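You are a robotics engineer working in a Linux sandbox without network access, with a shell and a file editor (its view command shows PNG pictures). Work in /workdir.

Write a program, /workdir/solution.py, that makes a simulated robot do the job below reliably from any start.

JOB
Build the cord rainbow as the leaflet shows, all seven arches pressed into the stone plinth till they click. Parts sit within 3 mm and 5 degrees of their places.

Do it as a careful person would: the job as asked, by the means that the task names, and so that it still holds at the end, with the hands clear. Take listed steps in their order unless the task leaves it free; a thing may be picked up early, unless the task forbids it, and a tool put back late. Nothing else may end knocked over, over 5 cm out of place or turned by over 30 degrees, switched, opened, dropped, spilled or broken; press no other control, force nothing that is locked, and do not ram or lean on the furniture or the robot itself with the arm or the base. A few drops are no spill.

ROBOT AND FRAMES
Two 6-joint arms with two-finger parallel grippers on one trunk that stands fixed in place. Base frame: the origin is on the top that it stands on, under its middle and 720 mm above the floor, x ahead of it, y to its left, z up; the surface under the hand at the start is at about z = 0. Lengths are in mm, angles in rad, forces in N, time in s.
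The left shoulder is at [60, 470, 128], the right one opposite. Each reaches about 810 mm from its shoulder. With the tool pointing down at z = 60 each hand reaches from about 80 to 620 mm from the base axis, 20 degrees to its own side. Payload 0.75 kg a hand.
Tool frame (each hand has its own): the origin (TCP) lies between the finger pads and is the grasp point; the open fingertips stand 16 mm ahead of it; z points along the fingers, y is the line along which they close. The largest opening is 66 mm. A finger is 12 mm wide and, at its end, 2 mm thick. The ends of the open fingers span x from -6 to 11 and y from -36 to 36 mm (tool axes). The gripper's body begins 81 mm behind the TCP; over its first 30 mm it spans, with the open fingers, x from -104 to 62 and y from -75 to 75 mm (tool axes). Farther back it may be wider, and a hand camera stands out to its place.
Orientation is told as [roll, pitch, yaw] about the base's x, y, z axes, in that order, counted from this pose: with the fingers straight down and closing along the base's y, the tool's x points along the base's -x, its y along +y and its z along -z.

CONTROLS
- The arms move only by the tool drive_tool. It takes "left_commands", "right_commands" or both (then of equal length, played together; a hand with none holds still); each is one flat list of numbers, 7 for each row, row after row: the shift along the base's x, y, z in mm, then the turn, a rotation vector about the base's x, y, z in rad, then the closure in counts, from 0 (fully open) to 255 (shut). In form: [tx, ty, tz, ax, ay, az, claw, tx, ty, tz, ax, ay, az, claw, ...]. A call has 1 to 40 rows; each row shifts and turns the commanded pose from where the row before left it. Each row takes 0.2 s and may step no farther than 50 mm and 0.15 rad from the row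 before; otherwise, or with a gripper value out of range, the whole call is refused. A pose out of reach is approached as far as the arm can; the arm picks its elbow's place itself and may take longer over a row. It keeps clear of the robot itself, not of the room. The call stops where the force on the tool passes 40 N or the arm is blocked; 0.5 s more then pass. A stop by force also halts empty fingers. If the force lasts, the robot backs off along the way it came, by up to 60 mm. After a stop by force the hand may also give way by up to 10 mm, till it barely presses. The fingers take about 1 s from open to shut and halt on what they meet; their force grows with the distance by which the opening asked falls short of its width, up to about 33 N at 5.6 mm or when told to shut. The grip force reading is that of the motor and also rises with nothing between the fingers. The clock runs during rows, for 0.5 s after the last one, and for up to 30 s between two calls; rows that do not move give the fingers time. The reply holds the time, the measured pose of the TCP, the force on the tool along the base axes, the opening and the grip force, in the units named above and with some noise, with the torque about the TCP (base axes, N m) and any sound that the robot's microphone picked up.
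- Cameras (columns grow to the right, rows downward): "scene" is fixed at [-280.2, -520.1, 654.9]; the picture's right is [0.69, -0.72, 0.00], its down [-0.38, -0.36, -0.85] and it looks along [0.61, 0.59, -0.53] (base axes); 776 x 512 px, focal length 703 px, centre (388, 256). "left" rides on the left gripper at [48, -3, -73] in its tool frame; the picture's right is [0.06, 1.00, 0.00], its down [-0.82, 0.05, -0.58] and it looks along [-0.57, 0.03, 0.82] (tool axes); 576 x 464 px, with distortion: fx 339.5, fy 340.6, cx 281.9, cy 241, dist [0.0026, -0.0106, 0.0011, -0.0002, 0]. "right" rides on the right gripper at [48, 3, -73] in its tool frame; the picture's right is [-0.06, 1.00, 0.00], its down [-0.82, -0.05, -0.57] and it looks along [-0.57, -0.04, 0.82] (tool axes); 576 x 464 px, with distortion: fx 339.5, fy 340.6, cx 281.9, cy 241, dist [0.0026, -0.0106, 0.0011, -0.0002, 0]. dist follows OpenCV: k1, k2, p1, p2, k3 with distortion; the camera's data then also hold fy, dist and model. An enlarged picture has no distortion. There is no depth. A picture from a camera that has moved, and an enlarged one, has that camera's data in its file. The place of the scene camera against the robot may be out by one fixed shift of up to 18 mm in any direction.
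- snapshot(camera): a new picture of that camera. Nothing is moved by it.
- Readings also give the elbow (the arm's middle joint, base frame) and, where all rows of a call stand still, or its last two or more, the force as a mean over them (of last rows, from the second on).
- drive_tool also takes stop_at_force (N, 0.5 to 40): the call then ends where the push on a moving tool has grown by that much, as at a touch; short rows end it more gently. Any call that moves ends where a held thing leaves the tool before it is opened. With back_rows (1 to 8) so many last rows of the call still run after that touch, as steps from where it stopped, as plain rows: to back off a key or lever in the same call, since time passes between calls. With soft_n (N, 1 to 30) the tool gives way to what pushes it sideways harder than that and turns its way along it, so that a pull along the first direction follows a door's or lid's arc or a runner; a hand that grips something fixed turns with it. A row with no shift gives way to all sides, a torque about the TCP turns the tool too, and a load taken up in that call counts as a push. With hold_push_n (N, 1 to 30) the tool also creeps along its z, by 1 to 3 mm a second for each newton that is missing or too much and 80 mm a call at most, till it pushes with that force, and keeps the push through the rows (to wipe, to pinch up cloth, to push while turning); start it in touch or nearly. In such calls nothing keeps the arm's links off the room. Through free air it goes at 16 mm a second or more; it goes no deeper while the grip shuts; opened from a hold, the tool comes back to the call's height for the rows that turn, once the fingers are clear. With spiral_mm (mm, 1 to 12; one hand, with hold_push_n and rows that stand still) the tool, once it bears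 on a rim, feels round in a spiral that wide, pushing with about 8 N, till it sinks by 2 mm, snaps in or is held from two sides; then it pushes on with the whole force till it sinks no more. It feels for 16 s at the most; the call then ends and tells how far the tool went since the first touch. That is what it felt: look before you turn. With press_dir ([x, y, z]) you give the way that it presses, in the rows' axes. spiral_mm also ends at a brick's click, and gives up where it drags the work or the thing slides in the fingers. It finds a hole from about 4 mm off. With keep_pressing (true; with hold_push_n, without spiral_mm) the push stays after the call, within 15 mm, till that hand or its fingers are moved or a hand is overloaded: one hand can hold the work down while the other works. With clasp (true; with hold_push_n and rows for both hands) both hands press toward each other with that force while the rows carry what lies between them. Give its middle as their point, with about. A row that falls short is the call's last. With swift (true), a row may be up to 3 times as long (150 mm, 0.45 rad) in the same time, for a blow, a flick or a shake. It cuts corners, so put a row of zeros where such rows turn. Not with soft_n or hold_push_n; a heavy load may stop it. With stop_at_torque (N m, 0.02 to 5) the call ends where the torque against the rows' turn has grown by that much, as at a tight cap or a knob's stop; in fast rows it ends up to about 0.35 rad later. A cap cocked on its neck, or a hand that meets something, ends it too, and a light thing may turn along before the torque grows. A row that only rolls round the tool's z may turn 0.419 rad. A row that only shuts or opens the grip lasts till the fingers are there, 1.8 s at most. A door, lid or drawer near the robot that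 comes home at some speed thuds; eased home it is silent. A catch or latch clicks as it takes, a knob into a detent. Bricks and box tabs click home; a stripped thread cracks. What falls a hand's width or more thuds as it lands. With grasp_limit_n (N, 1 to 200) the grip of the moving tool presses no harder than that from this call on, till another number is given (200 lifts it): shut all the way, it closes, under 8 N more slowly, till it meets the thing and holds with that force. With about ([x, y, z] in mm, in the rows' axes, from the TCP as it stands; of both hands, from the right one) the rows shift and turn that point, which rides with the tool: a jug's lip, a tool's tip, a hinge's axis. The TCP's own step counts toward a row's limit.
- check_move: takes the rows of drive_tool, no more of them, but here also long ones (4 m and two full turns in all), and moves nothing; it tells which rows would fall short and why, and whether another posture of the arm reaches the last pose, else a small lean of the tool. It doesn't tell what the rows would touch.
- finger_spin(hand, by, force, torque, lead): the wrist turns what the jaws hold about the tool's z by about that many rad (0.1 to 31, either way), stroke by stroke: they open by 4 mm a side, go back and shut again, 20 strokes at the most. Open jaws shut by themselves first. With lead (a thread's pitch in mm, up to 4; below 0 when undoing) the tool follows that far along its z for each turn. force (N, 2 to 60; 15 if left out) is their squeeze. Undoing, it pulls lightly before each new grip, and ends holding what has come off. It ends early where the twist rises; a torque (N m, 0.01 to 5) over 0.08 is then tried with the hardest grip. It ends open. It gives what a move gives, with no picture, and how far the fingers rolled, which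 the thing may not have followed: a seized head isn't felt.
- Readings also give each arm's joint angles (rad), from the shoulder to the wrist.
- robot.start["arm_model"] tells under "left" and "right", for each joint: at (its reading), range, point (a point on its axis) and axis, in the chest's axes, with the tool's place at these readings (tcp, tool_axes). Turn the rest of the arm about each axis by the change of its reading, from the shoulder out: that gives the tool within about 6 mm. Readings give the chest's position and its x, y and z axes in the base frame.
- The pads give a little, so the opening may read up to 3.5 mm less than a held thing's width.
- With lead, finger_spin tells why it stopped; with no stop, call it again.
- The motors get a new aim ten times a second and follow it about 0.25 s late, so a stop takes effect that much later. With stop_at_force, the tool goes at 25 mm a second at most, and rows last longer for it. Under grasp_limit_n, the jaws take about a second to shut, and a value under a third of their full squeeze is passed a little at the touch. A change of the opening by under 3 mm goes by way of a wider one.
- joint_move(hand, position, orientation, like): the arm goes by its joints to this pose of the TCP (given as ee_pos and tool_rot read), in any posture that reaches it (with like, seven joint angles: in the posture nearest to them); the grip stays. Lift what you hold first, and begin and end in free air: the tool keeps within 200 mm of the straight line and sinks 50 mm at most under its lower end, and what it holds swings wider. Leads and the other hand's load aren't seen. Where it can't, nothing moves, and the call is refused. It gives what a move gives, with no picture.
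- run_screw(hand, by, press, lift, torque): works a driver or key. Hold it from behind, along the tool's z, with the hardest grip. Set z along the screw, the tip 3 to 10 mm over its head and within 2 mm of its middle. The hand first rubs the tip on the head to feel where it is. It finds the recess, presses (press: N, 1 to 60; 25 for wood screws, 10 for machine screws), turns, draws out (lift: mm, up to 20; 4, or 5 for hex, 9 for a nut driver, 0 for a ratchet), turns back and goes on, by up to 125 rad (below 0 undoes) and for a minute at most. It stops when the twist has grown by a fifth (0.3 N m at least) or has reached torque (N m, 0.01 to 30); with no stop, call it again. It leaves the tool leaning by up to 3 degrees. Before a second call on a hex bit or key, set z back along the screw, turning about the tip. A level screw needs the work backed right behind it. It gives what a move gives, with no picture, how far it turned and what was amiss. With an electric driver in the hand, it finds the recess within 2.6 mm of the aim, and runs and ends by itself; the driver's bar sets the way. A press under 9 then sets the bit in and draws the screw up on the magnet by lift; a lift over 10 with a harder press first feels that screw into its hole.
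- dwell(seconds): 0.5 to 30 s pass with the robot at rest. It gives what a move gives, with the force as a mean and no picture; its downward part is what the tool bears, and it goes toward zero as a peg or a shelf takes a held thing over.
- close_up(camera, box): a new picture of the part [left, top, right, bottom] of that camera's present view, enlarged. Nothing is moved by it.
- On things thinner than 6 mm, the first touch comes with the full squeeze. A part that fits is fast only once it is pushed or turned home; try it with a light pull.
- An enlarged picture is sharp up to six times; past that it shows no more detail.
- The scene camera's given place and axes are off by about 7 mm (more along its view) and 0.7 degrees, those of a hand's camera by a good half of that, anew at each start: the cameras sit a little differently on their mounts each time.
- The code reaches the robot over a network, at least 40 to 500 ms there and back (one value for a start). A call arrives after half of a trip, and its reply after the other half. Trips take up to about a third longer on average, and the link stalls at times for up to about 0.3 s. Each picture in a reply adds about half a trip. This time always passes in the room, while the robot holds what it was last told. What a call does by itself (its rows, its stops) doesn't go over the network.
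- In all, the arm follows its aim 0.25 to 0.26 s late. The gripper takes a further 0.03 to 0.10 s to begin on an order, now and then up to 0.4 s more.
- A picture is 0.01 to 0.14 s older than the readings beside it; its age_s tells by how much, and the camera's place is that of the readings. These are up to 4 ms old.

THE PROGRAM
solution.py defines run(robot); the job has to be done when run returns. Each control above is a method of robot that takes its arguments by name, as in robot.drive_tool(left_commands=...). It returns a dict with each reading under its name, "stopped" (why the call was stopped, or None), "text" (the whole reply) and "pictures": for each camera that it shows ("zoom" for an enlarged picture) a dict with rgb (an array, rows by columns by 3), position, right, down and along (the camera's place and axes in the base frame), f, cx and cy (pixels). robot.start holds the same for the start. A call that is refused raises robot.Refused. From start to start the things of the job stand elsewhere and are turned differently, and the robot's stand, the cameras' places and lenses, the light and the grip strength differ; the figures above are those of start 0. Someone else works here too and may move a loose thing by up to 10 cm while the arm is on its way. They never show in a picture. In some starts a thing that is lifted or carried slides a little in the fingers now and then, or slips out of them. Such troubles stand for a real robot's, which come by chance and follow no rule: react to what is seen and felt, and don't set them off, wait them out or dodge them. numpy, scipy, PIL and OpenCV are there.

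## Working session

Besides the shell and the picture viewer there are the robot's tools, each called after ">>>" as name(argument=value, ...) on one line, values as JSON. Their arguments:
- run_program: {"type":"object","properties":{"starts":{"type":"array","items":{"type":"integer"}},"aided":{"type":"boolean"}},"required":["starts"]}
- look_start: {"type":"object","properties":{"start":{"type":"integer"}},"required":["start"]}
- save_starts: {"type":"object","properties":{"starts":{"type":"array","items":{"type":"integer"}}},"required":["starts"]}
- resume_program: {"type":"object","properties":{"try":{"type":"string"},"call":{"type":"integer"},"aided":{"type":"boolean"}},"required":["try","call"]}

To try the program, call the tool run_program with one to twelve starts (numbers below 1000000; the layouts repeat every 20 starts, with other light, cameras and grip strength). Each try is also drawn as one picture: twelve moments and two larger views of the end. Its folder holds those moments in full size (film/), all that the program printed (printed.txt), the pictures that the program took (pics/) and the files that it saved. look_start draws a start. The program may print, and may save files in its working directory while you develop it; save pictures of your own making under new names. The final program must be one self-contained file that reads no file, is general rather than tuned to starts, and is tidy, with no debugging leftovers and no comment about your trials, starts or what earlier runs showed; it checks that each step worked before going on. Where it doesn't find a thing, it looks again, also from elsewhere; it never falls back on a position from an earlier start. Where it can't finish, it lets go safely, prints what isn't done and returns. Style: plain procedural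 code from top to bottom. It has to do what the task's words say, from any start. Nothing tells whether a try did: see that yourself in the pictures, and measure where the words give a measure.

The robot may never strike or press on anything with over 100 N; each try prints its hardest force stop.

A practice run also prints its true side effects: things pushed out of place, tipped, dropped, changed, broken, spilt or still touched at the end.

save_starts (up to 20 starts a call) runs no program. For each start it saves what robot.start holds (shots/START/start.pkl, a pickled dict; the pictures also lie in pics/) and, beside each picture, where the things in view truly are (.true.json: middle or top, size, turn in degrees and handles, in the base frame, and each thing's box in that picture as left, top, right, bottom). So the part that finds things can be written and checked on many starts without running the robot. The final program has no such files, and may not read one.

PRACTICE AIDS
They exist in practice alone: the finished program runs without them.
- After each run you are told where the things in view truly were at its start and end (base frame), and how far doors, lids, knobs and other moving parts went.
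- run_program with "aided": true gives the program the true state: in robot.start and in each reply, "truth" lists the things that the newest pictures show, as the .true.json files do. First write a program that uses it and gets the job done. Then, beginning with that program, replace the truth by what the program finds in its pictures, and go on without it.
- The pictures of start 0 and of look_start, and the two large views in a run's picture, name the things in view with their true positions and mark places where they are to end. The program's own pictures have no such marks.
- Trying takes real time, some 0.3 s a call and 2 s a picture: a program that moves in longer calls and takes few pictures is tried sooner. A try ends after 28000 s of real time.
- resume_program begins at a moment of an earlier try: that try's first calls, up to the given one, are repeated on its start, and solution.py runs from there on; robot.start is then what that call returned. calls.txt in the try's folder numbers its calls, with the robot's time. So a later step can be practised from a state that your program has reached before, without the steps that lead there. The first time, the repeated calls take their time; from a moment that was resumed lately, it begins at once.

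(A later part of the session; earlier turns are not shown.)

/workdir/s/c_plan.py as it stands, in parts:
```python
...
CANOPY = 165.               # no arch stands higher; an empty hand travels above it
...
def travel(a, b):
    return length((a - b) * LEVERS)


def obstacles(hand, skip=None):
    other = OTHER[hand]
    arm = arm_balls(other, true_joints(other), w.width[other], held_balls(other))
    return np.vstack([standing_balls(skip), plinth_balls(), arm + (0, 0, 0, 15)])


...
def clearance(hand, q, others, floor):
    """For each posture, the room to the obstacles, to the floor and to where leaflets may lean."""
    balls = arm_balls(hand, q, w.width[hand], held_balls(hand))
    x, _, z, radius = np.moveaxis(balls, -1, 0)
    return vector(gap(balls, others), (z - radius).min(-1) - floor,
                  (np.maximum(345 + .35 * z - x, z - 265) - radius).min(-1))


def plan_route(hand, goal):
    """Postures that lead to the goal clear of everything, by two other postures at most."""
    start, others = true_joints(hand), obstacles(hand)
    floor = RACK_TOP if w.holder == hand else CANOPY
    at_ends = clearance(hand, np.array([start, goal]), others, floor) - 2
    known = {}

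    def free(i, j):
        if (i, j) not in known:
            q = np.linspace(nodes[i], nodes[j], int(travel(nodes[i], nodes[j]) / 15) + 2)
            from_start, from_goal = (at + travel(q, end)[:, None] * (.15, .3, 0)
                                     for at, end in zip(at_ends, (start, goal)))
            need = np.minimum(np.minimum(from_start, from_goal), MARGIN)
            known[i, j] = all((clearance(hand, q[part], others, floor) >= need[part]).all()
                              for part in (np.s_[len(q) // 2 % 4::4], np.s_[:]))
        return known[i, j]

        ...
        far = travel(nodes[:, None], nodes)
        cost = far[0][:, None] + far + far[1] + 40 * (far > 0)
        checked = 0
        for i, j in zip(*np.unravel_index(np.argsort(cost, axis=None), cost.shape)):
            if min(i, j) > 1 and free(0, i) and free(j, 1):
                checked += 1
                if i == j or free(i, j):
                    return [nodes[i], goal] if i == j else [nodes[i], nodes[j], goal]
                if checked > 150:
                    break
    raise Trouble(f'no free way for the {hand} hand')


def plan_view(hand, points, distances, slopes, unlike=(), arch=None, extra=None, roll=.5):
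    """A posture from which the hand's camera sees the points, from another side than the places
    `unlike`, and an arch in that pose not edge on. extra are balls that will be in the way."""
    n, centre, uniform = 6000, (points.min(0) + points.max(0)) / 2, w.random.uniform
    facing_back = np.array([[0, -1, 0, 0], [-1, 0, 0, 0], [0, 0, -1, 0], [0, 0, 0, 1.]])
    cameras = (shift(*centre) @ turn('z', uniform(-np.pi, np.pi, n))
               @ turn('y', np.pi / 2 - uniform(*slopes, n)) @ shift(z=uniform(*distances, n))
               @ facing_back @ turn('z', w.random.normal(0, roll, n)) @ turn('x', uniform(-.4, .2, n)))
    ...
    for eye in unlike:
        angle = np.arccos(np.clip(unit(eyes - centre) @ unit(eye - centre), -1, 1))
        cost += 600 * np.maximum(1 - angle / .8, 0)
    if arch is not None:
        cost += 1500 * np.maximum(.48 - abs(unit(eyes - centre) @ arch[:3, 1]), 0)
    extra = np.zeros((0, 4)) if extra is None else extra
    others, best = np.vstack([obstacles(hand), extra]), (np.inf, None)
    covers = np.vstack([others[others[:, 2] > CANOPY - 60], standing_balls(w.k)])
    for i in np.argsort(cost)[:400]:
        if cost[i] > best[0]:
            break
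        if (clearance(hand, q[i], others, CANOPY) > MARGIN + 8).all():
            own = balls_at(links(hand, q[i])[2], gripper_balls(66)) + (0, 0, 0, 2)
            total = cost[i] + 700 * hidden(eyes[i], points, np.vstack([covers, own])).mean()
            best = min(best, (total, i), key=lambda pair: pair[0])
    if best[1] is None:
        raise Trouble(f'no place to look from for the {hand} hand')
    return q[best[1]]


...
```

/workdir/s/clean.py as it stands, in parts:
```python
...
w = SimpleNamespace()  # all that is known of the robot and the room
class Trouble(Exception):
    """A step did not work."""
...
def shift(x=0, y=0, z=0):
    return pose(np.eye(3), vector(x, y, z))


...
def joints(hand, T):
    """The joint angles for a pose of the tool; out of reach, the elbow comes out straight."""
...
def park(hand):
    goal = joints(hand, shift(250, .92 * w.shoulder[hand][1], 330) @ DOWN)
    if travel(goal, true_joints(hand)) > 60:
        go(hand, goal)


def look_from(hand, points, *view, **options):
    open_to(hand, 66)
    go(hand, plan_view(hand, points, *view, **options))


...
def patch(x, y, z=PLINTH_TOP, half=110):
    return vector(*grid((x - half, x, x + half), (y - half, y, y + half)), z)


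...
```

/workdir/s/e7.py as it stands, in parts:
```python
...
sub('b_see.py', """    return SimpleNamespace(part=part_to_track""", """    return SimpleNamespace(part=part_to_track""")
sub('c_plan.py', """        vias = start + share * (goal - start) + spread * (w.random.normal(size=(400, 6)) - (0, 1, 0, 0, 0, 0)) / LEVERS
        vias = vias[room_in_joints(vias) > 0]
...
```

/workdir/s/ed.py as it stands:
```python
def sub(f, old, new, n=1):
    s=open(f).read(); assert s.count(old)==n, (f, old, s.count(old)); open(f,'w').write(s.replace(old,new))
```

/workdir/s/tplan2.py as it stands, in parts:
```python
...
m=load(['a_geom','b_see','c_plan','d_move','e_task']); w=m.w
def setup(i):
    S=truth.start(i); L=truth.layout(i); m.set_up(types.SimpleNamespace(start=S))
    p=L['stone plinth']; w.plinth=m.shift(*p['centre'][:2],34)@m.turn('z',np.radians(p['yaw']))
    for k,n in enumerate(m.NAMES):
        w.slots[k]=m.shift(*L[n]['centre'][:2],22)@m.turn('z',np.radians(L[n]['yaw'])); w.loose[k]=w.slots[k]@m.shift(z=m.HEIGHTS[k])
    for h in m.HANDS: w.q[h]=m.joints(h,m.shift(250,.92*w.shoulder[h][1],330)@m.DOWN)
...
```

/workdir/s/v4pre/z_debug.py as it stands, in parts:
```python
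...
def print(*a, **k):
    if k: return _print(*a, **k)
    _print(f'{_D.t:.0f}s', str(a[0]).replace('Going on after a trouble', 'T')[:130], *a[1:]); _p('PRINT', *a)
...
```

```bash
cd /workdir/runs; for d in 025_start*; do echo -n "$d: "; awk '/> pick 0/{f=1} /> way_out/{f=0} f&&/straight/' $d/log.txt | grep -o 'F \[[^]]*\]' | awk -F'[],[]' '{printf "%s ", $4}'; echo; done; cat ../s/b_see.py
```

```text
025_start112:  -1.1  7.2  5.2 
025_start113:  6.1  6.3 
025_start114:  -3.5  5.3  -2.4  4.7  -1.6 
025_start115:  5.9  4.9 
025_start116:  6.3  6.1 
025_start117:  6.1  5.7 
025_start118: 
025_start119:  6.2  4.5 
025_start126:  6.7  6.0  -2.1  -0.9 
025_start127:  6.2  4.0  5.8 
025_start128:  5.8  5.6 
025_start131:  6.3  6.5 
# ---------------------------------------------------------------- pictures

def project(picture, points):
    """The pixels of points that are given in the camera's frame."""
    depth = np.maximum(points[..., 2], 1)
    x, y = points[..., 0] / depth, points[..., 1] / depth
    if 'dist' in picture:
        k1, k2, p1, p2, k3 = picture['dist']
        r = np.minimum(x * x + y * y, 2)
        gain = 1 + r * (k1 + r * (k2 + r * k3))
        x, y = (x * gain + 2 * p1 * x * y + p2 * (r + 2 * x * x),
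                y * gain + p1 * (r + 2 * y * y) + 2 * p2 * x * y)
    return vector(picture['f'] * x + picture['cx'], picture.get('fy', picture['f']) * y + picture['cy']) - .5


def rays(picture, pixels):
    """The directions of pixels, in the camera's frame."""
    K = np.array([[picture['f'], 0, picture['cx'] - .5],
                  [0, picture.get('fy', picture['f']), picture['cy'] - .5], [0, 0, 1]])
    if not len(pixels):
        return np.zeros((0, 3))
    xy = cv2.undistortPoints(np.array(pixels, float).reshape(-1, 1, 2), K,
                             np.array(picture.get('dist', np.zeros(5)), float))[:, 0]
    return np.c_[xy, np.ones(len(xy))]


def on_level(picture, pixels, z):
    """The points at height z that these pixels show."""
    camera = camera_pose(picture)
    directions = rays(picture, pixels) @ camera[:3, :3].T
    return camera[:3, 3] + directions * ((z - camera[2, 3]) / np.minimum(directions[:, 2:], -.01))


def in_picture(picture, points, border=4):
    pixels, size = project(picture, points), np.array(picture['rgb'].shape[1::-1])
    return ((pixels > border) & (pixels < size - 1 - border)).all(-1) & (points[..., 2] > 30)


def stated_pose(picture):
    axes = np.array([picture['right'], picture['down'], picture['along']]).T
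    return pose(Rotation.from_matrix(axes).as_matrix(), picture['position'])


def ask(control, **arguments):
    """Calls the robot and listens: a catch snaps as it takes and pops as it lets go."""
    try:
        reply = getattr(w.robot, control)(**arguments)
    except w.robot.Refused as refusal:
        raise Trouble(f'{control} was refused: {refusal}')
    heard = ' '.join(re.findall('heard.*', reply['text']))
    w.clicks += heard.count('snap') - heard.count('pop')
    return reply


def take(camera, around=None):
    """A new picture, enlarged to the points `around` if there are any."""
    picture = None
    if around is not None:
        lens = dict(w.lens[camera], camera=camera, q=w.q[camera])
        size = np.array(lens['rgb'].shape[1::-1])
        pixels = np.clip(project(lens, place(inverse(camera_pose(lens)), around)), 0, size)
        half = size * max((np.ptp(pixels, axis=0) / size).max() * .56, 1 / 12)
        if half[0] < .45 * size[0]:
            middle = np.clip((pixels.min(0) + pixels.max(0)) / 2, half, size - half)
            box = [int(v) for v in np.r_[middle - half, middle + half]]
            picture = ask('close_up', camera=camera, box=box)['pictures']['zoom']
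    if picture is None:
        picture = ask('snapshot', camera=camera)['pictures'][camera]
    w.q[camera] = joints(camera, stated_pose(picture) @ inverse(w.mount[camera]))
    return dict(picture, camera=camera, q=w.q[camera], arms=np.vstack([present_balls(hand) for hand in HANDS]))


def colours(picture):
    return np.float32(picture['rgb'] * w.balance[picture['camera']])


def stone_colours(picture):
    """The colours at some places on the plinth's top, each divided by its green."""
    places = vector(*grid(range(-110, 111, 10), (-20, 20)), 0)
    points = place(inverse(camera_pose(picture)) @ plinth_pose(), places)
    column, row = project(picture, points[in_picture(picture, points)]).astype(int).T
    found = cv2.blur(np.float32(picture['rgb']), (3, 3))[row, column]
    return found / np.maximum(found[:, 1:2], 1)


def likeness(rgb, k):
    """Above zero where a colour is that of arch k."""
    hue, tolerance, least = COLOURS[k]
    hsv = cv2.cvtColor(np.ascontiguousarray(rgb, np.float32), cv2.COLOR_RGB2HSV)
    off = abs((hsv[..., 0] - hue + 180) % 360 - 180)
    chroma = hsv[..., 1] * hsv[..., 2]
    return np.minimum.reduce([1 - off / tolerance, 4 * (hsv[..., 1] - least), (chroma - 7) / 10])


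# ---------------------------------------------------------------- edges and middle lines

def profiles(picture, points, directions, sideways, offsets, spread):
    """The colours across lines, at these offsets, as a mean over a short stretch of each line."""
    along = np.linspace(-spread, spread, 5)[:, None, None, None] * directions[:, None]
    pixels = project(picture, points[:, None] + sideways[:, None] * offsets[:, None] + along)
    found = cv2.remap(colours(picture), np.float32(pixels.reshape(-1, len(offsets), 2)), None,
                      cv2.INTER_LINEAR, borderMode=cv2.BORDER_REPLICATE)
    return found.reshape(5, len(points), len(offsets), 3).mean(0)


def find_edges(picture, points, directions, sideways, reach, pixel, dark_inside):
    """How far sideways of each point the clearest edge lies, or NaN."""
    step = pixel / 4
    offsets = np.arange(-int(reach / step) - 6, int(reach / step) + 7) * step
    grey = profiles(picture, points, directions, sideways, offsets, min(.7 * pixel, .5)).mean(2)
    rise = gaussian_filter1d(grey, 3, axis=1, order=1) * 4
    strength = np.where(dark_inside[:, None], rise, abs(rise))
    best, row = strength[:, 6:-6].argmax(1) + 6, np.arange(len(points))
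    a, b, c = (strength[row, best + i] for i in (-1, 0, 1))
    found = offsets[best] + step * np.clip(.5 * (a - c) / np.minimum(a - 2 * b + c, -1e-6), -1, 1)
    return np.where((b >= a) & (b >= c) & (b > 2), found, np.nan)


def find_middles(picture, points, directions, sideways, reach, pixel, k):
    """How far sideways of each point the middle of a cord of colour k lies, or NaN."""
    step, rim = .2, int((CORD + 3 + 2 * pixel) / .2)
    offsets = np.arange(-int(reach / step) - rim, int(reach / step) + rim + 1) * step
    inside = np.float32(likeness(profiles(picture, points, directions, sideways, offsets, 1.8), k) > 0)
    match = 2 * uniform_filter1d(inside, int(2 * CORD / step)) - uniform_filter1d(inside, 2 * rim)
    best, row = match[:, rim:-rim].argmax(1) + rim, np.arange(len(points))
    good, ends = match[row, best] > .8, []
    for side in (-1, 1):
        index = best[:, None] + side * np.arange(rim + 1)
        last = (inside[row[:, None], index] - .5).cumsum(1).argmax(1)
        good &= last < rim
        ends.append(offsets[index[row, last]])
    good &= abs(ends[1] - ends[0] - 1.9 * CORD) < 1 + 2.3 * pixel
    return np.where(good, (ends[0] + ends[1]) / 2, np.nan)


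def find_holes(picture, size):
    """The row of holes, of about that size in pixels: their places along it and their pixels."""
    grey = cv2.GaussianBlur(picture['rgb'].astype(np.float32).mean(2), (0, 0), .7)
    disc = cv2.getStructuringElement(cv2.MORPH_ELLIPSE, (int(size * 1.8) | 1,) * 2)
    ground = cv2.morphologyEx(grey, cv2.MORPH_CLOSE, disc)
    _, _, stats, pixels = cv2.connectedComponentsWithStats(np.uint8((grey < .75 * ground) & (ground > 30)))
    area, box = stats[:, 4], stats[:, 2:4]
    pixels = pixels[(area > .1 * size ** 2) & (area < 2 * size ** 2)
                    & (area > .45 * box.prod(1)) & (box.max(1) < 2 * size)]
    if len(pixels) < 10:
        return None
    spots, best = on_level(picture, pixels, PLINTH_TOP)[:, :2], {}
    for i, j in zip(*np.nonzero(np.triu(abs(cdist(spots, spots) - 41) < 9))):  # the inner pair
        row = {6: i, 7: j}
        for last, other, numbers in ((i, j, range(5, -1, -1)), (j, i, range(8, 14))):
            step = (spots[last] - spots[other]) * 14 / 40
            for number in numbers:
                misses = length(spots - spots[last] - step)
                if misses.min() > 2.5:
                    break
                row[number] = misses.argmin()
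                step, last = .6 * step + .4 * (spots[row[number]] - spots[last]), row[number]
        best = max(best, row, key=len)
    if len(best) < 11:
        return None
    return HOLES[sorted(best)], pixels[[best[number] for number in sorted(best)]]


# ---------------------------------------------------------------- the filter

def forget(part, doubt):
    """Starts a part of the state anew."""
    w.x[part], w.cov[part, :], w.cov[:, part] = 0, 0, 0
    w.cov[part, part] = np.diag(np.square(doubt))


def loosen(part, doubt):
    w.cov[part, part] += np.diag(np.square(doubt))


def part_to_track(name, picture):
    """'plinth', 'fingers', the number of a seated arch, or for the arch being worked on: 'arch',
    or 'near arch' where little of it may be in view."""
    part = SimpleNamespace(name=name, k=None, noise=.1, least=25)
    if name == 'plinth':
        part.points, part.directions, part.dark_inside = plinth_edges()
        # where a side shows only narrowly, its lower edge could be taken for the upper one
        to_eye = unit((inverse(plinth_pose()) @ camera_pose(picture))[:3, 3] - part.points)
        side = PLINTH_TOP * (to_eye * np.cross(part.directions, (0, 0, 1))).sum(1)
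        part.limit = np.where(part.dark_inside, 3., np.where(side > -1, np.minimum(side - 3, 9), 9))
        part.pose = plinth_pose
    elif name == 'fingers':
        part.points, part.directions = finger_edges(w.width[picture['camera']])
        part.pose, part.limit = lambda x: tool_pose(picture['camera'], picture['q'], x), 20.
        part.dark_inside, part.least = np.ones(len(part.points), bool), 32
    else:
        seated = isinstance(name, int)
        part.k, part.limit, part.least = name if seated else w.k, 25., 8 * (name == 'arch')
        part.points, part.directions = arch_line(part.k, 3.5, FERRULE + 3)
        part.pose, part.noise = (lambda x: seat_pose(name, x), 1.) if seated else (arch_pose, .2)
    return part


def visible(picture, part, x):
    """Which points of a part nothing covers; for a cord, both its sides have to be free."""
    if part.name == 'fingers':
        return np.ones(len(part.points), bool)
    camera, T = camera_pose(picture, x), part.pose(x)
    eye, points = camera[:3, 3], place(T, part.points)
    others = [standing_balls(part.k), picture['arms']]
    if w.holder and part.k != w.k:
        others.append(balls_at(arch_pose(x), arch_balls(w.k)))
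    others = np.vstack(others) + (0, 0, 0, 1.5)
    if part.k is None:
        framed = in_picture(picture, place(inverse(camera), points))
        return framed & ~hidden(eye, points, others) & (part.limit > 1)
    sideways, free = unit(np.cross(part.directions @ T[:3, :3].T, points - eye)), True
    for side in (points - (CORD + 1.5) * sideways, points + (CORD + 1.5) * sideways):
        free &= in_picture(picture, place(inverse(camera), side)) & ~hidden(eye, side, others)
        free &= ~hidden(eye, side, balls_at(T, arch_balls(part.k)), behind_too=True)
    return free


def find_marks(picture, part, states, cov, least_reach):
    """Measures a part. Each mark is a plane through the camera on which one of its points lies."""
    seen = nudge(states[:, SHAKE]) @ inverse(camera_pose(picture, states)) @ part.pose(states)
    points, directions = place(seen, part.points), part.directions @ seen[0, :3, :3].T
    sideways = unit(np.cross(points[0], directions))
    slopes = ((points[1:] - points[0]) * sideways).sum(-1) / .01
    doubt = 3 * np.sqrt((slopes * (cov @ slopes)).sum(0))
    free = visible(picture, part, states[0])
    use = free & (np.maximum(doubt, least_reach) < part.limit)
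    marks = SimpleNamespace(part=part, free=free, found=use, points=part.points[:0], normals=part.points[:0],
                            pixel=1., reach=least_reach)
    if not use.any():
        return marks
    points, directions, sideways = points[0, use], directions[use], sideways[use]
    marks.pixel = np.median(points[:, 2]) / picture['f']
    marks.reach = max(np.percentile(doubt[use], 80), least_reach)
    reach = marks.reach + 2 * marks.pixel + .5
    if part.k is None:
        offsets = find_edges(picture, points, directions, sideways, reach, marks.pixel, part.dark_inside[use])
    else:
        offsets = find_middles(picture, points, directions, sideways, reach + 1, marks.pixel, part.k)
    marks.found = np.flatnonzero(use)[np.isfinite(offsets)]
    marks.points = part.points[marks.found]
    marks.normals = unit(np.cross(points + sideways * offsets[:, None], directions))[np.isfinite(offsets)]
    return marks


def hole_marks(picture, holes):
    """The marks that a row of holes gives: two planes for each hole."""
    along, pixels = holes
    ends = project(picture, place(inverse(camera_pose(picture)) @ plinth_pose(), vector([-100, 100], 0, 0)))
    along = along * np.sign((ends[1] - ends[0]) @ (pixels[-1] - pixels[0]))
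    normals = np.vstack([unit(np.cross(rays(picture, pixels), axis)) for axis in np.eye(3)[:2]])
    return SimpleNamespace(part=part_to_track('plinth', picture), points=vector(np.tile(along, 2), 0, 0),
                           normals=normals, pixel=1., reach=2.)


def misses(picture, marks, states):
    seen = nudge(states[:, SHAKE]) @ inverse(camera_pose(picture, states)) @ marks.part.pose(states)
    return (place(seen, marks.points) * marks.normals).sum(-1)


def fits(picture, marks, x):
    """Whether enough of a part lies on its marks. An arch slid along its bow lacks only a leg."""
    close, tolerance = np.zeros(len(marks.free), bool), .2 + 2 * marks.part.noise + .7 * marks.pixel
    close[marks.found] = abs(misses(picture, marks, x[None])[0]) < tolerance
    legs = (np.s_[:6], np.s_[-6:]) if marks.part.name == 'arch' else ()
    return (close.sum() >= max(marks.part.least, .45 * marks.free.sum() - 1)
            and all(close[leg].sum() > .5 * marks.free[leg].sum() - 2 for leg in legs))


def track(picture, names, holes=None):
    """Fits these parts to the picture. Returns those that don't fit; if all do, the state is updated."""
    forget(SHAKE, [.15] * 3 + [.0004] * 3)
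    root, size = np.linalg.cholesky(w.cov), len(w.x)
    probes = np.vstack([np.zeros(size), .01 * root.T])
    parts, change, cov = [part_to_track(name, picture) for name in names], np.zeros(size), np.eye(size)
    all_marks = [hole_marks(picture, holes)] if holes else None
    for number in range(6):
        if number or not holes:
            least = [m.reach / 2.5 for m in all_marks] if number > bool(holes) else [0] * len(parts)
            all_marks = [find_marks(picture, part, w.x + root @ change + probes, cov, reach)
                         for part, reach in zip(parts, least)]
        noise = np.repeat([m.part.noise + .3 * m.pixel + m.reach / 6 for m in all_marks],
                          [len(m.points) for m in all_marks])
        for tolerance in (30, 4, 1.5, 1.5):
            errors = np.hstack([misses(picture, m, w.x + root @ change + probes) for m in all_marks]) / noise
            slopes, weights = (errors[1:] - errors[0]) / .01, 1 / (1 + (errors[0] / tolerance) ** 2)
            cov = np.linalg.inv(np.eye(size) + (slopes * weights) @ slopes.T)
            change -= cov @ (change + slopes @ (weights * errors[0]))
    x = w.x + root @ change
    bad = [m.part.name for m in all_marks if not fits(picture, m, x)]
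    w.last_fit = (all_marks, x, change @ change)  # DEBUG
    if not bad and change @ change > 60:
        bad = list(names)
    if not bad:
        w.x, w.cov = x, root @ cov @ root.T
    return bad


# ---------------------------------------------------------------- searching by colour

def cord_map(picture, k):
    """For each pixel, how deep it lies in a patch of colour k; below zero outside of one."""
    if k not in picture.setdefault('maps', {}):
        mask = np.uint8(likeness(cv2.GaussianBlur(colours(picture), (0, 0), .8), k) > 0)
        mask = cv2.medianBlur(mask, 3)
        inside, outside = (cv2.distanceTransform(m, cv2.DIST_L2, 5) for m in (mask, 1 - mask))
        picture['maps'][k] = inside - outside
    return picture['maps'][k]


def on_cord(picture, k, points):
    """For points in the camera's frame, how well each lies on the middle of a cord of colour k."""
    radius = CORD * picture['f'] / np.maximum(points[..., 2], 30)
    depth = cord_map(picture, k)
    thickest = cv2.dilate(depth, np.ones((2 * int(min(np.median(radius), 25)) + 5,) * 2))
    where = np.moveaxis(project(picture, points)[..., ::-1], -1, 0)
    depth, thickest = (map_coordinates(m, where, order=1, cval=-99) / radius for m in (depth, thickest))
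    possible = (thickest > .45) & (thickest < 1.9) & (points[..., 2] > 30)
    return np.exp(-np.minimum(depth - .9, 0) ** 2) * possible


def match(pictures, k, poses):
    """For each pose and picture, the share of arch k's line that lies on a cord of its colour."""
    line = arch_line(k, HEIGHTS[k] / 8, FERRULE + 3)[0]
    return vector(*[on_cord(p, k, place(inverse(camera_pose(p)) @ poses, line)).mean(1) for p in pictures])


def best_match(pictures, k, poses, spread):
    """The pose near these that matches best, and its share in each picture."""
    for scale in (1, 1, .6, .35, .2):
        best = poses[np.argsort(-match(pictures, k, poses).sum(1))[:25]]
        changes = w.random.normal(size=(20 * len(best), 6)) * spread * scale
        poses = np.vstack([best, np.repeat(best, 20, 0) @ nudge(changes)])
    shares = match(pictures, k, poses)
    return poses[shares.sum(1).argmax()], shares[shares.sum(1).argmax()]


def ridge(picture, k):
    """The pixels along the middle of the patches of colour k."""
    depth = cord_map(picture, k)
    return np.argwhere((depth > 1.2) & (depth > cv2.dilate(depth, np.ones((3, 3))) - .6))[:, ::-1]


def search_standing(pictures, k, level):
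    """The best pose for arch k upright on that level, and its share in each picture."""
    z = level + HEIGHTS[k]
    spots = np.vstack([on_level(picture, ridge(picture, k), z) for picture in pictures])
    spots = np.unique(np.round(spots[:, :2] / 7) * 7, axis=0)
    spots = w.random.permutation(spots[(abs(spots - (275, 0)) < (325, 750)).all(1)])[:700]
    if not len(spots):
        return None, np.zeros(len(pictures))
    poses = shift(*spots.T, z)[:, None] @ turn('z', np.arange(16) * np.pi / 16)
    return best_match(pictures, k, poses.reshape(-1, 4, 4), 4 * STANDING)


def triangles(corners):
    """The sides' lengths and a pose for each three points."""
    a, b, c = np.moveaxis(corners, 1, 0)
    x, z = unit(b - a), unit(np.cross(b - a, c - a))
    sides = vector(length(b - a), length(c - a), length(c - b))
    return sides, pose(vector(x, np.cross(z, x), z), (a + b + c) / 3)


def search_anyhow(pictures, k):
    """The best pose for arch k, however it lies or leans, and its share in each picture."""
    cloud = []
    for source in pictures:
        directions = rays(source, w.random.permutation(ridge(source, k))[:300])
        if len(directions):
            points = place(camera_pose(source), directions[:, None] * np.arange(120, 560, 2.5)[:, None])
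            votes = sum(on_cord(p, k, place(inverse(camera_pose(p)), points)) for p in pictures)
            votes[points[..., 2] <= 0] = 0
            cloud += list(points[np.arange(len(points)), votes.argmax(1)][votes.max(1) > 2.4])
    if len(cloud) < 10:
        return None, np.zeros(len(pictures))
    seen_sides, seen = triangles(w.random.choice(cloud, (20000, 3)))
    own_sides, own = triangles(w.random.choice(arch_line(k, 2, FERRULE + 3)[0], (20000, 3)))
    misfit, nearest = cKDTree(own_sides).query(seen_sides, distance_upper_bound=4)
    good = np.flatnonzero(np.isfinite(misfit) & (seen_sides.min(1) > .45 * RADII[k])
                          & (seen_sides.sum(1) > 2.04 * seen_sides.max(1)))[:5000]
    if not len(good):
        return None, np.zeros(len(pictures))
    spread = np.r_[2, 2, 2, np.full(3, 3 / HEIGHTS[k])]
    bow = best_match(pictures, k, seen[good] @ inverse(own[nearest[good]]), spread)[0]
    slides = shift(z=-RADII[k]) @ turn('y', np.arange(72) * np.pi / 36) @ shift(z=RADII[k])
    return best_match(pictures, k, bow @ slides, spread)
```

```bash
cd /workdir/s; mkdir -p v5; cp [a-e]_*.py v5/; cat > e9.py <<'EOF'
from ed import sub
sub('c_plan.py','''def plan_route(hand, goal):
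    """Postures that lead to the goal clear of everything, by two other postures at most."""
''','''def find_route(hand, goal, growth):
    """Postures that lead to the goal clear of everything, by two other postures at most. Where an
    end lacks the usual room, the room has to grow by this much for each mm away from it."""
''')
sub('c_plan.py','''(at + travel(q, end)[:, None] * (.15, .3, 0)
''','''(at + growth * travel(q, end)[:, None] * (1, 2, 0)
''')
sub('c_plan.py','''                if checked > 150:
                    break
    raise Trouble(f'no free way for the {hand} hand')
''','''                if checked > 150:
                    break
    return None


def plan_route(hand, goal):
    for growth in (.15, .05, .01):
        route = find_route(hand, goal, growth)
        if route:
            return route
    raise Trouble(f'no free way for the {hand} hand')
''')
sub('c_plan.py','''    for i in np.argsort(cost)[:400]:
        if cost[i] > best[0]:
            break
        if (clearance(hand, q[i], others, CANOPY)''','''    for number, i in enumerate(np.argsort(cost)):
        if cost[i] > best[0] or number > 400 and best[1] is not None:
            break
        if (clearance(hand, q[i], others, CANOPY)''')
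EOF
python e9.py
cat > tstart.py <<'EOF'
from tplan2 import *
import glob
rng=np.random.default_rng(int(sys.argv[1])); bad=0; used={}
fr=m.find_route
def counted(h,g,gr):
    r=fr(h,g,gr)
    if r: used[gr]=used.get(gr,0)+1
    return r
m.find_route=counted
def fake_go(hand,goal):
    m.plan_route(hand,goal); w.q[hand]=goal
m.go=fake_go; m.open_to=lambda *a:None
n=0; t0=time.time(); worst=0
while n<int(sys.argv[2]):
    i=rng.integers(20); setup(i); P=w.plinth; w.plinth=None; w.loose={}; w.slots={}
    pos={}
    for h,s in (('left',1),('right',-1)):
        pos[h]=rng.uniform((250,-40,200),(450,480 if rng.uniform()<.3 else 200,350 if rng.uniform()<.3 else 240))*(1,s,1)
        w.q[h]=m.joints(h,m.shift(*pos[h])@m.DOWN)
    if min(w.q[h][2] for h in m.HANDS)<.2 or max(w.q[h][4] for h in m.HANDS)>2.19: continue
    c=m.clearance('left',w.q['left'],m.obstacles('left'),m.CANOPY)
    if c[0]<-10: continue
    n+=1; step='park r'; t=time.time()
    try:
        m.park('right'); step='view'
        y=90
        for h in sorted(m.HANDS,key=lambda hand: abs(y-w.shoulder[hand][1]))[:1]:
            q0=w.q[h]; m.look_from(h,m.patch(270,90),(340,450),(.7,1.4)); w.q[h]=q0
        step='park l'; m.park('left')
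    except m.Trouble as e:
        bad+=1; print(step,e,pos,c)
    worst=max(worst,time.time()-t)
print('n',n,'bad',bad,used,f'{time.time()-t0:.0f}s worst {worst:.1f}')
EOF
python tstart.py 0 300
```

```text
n 300 bad 0 {0.15: 885, 0.05: 15} 14s worst 0.9
```

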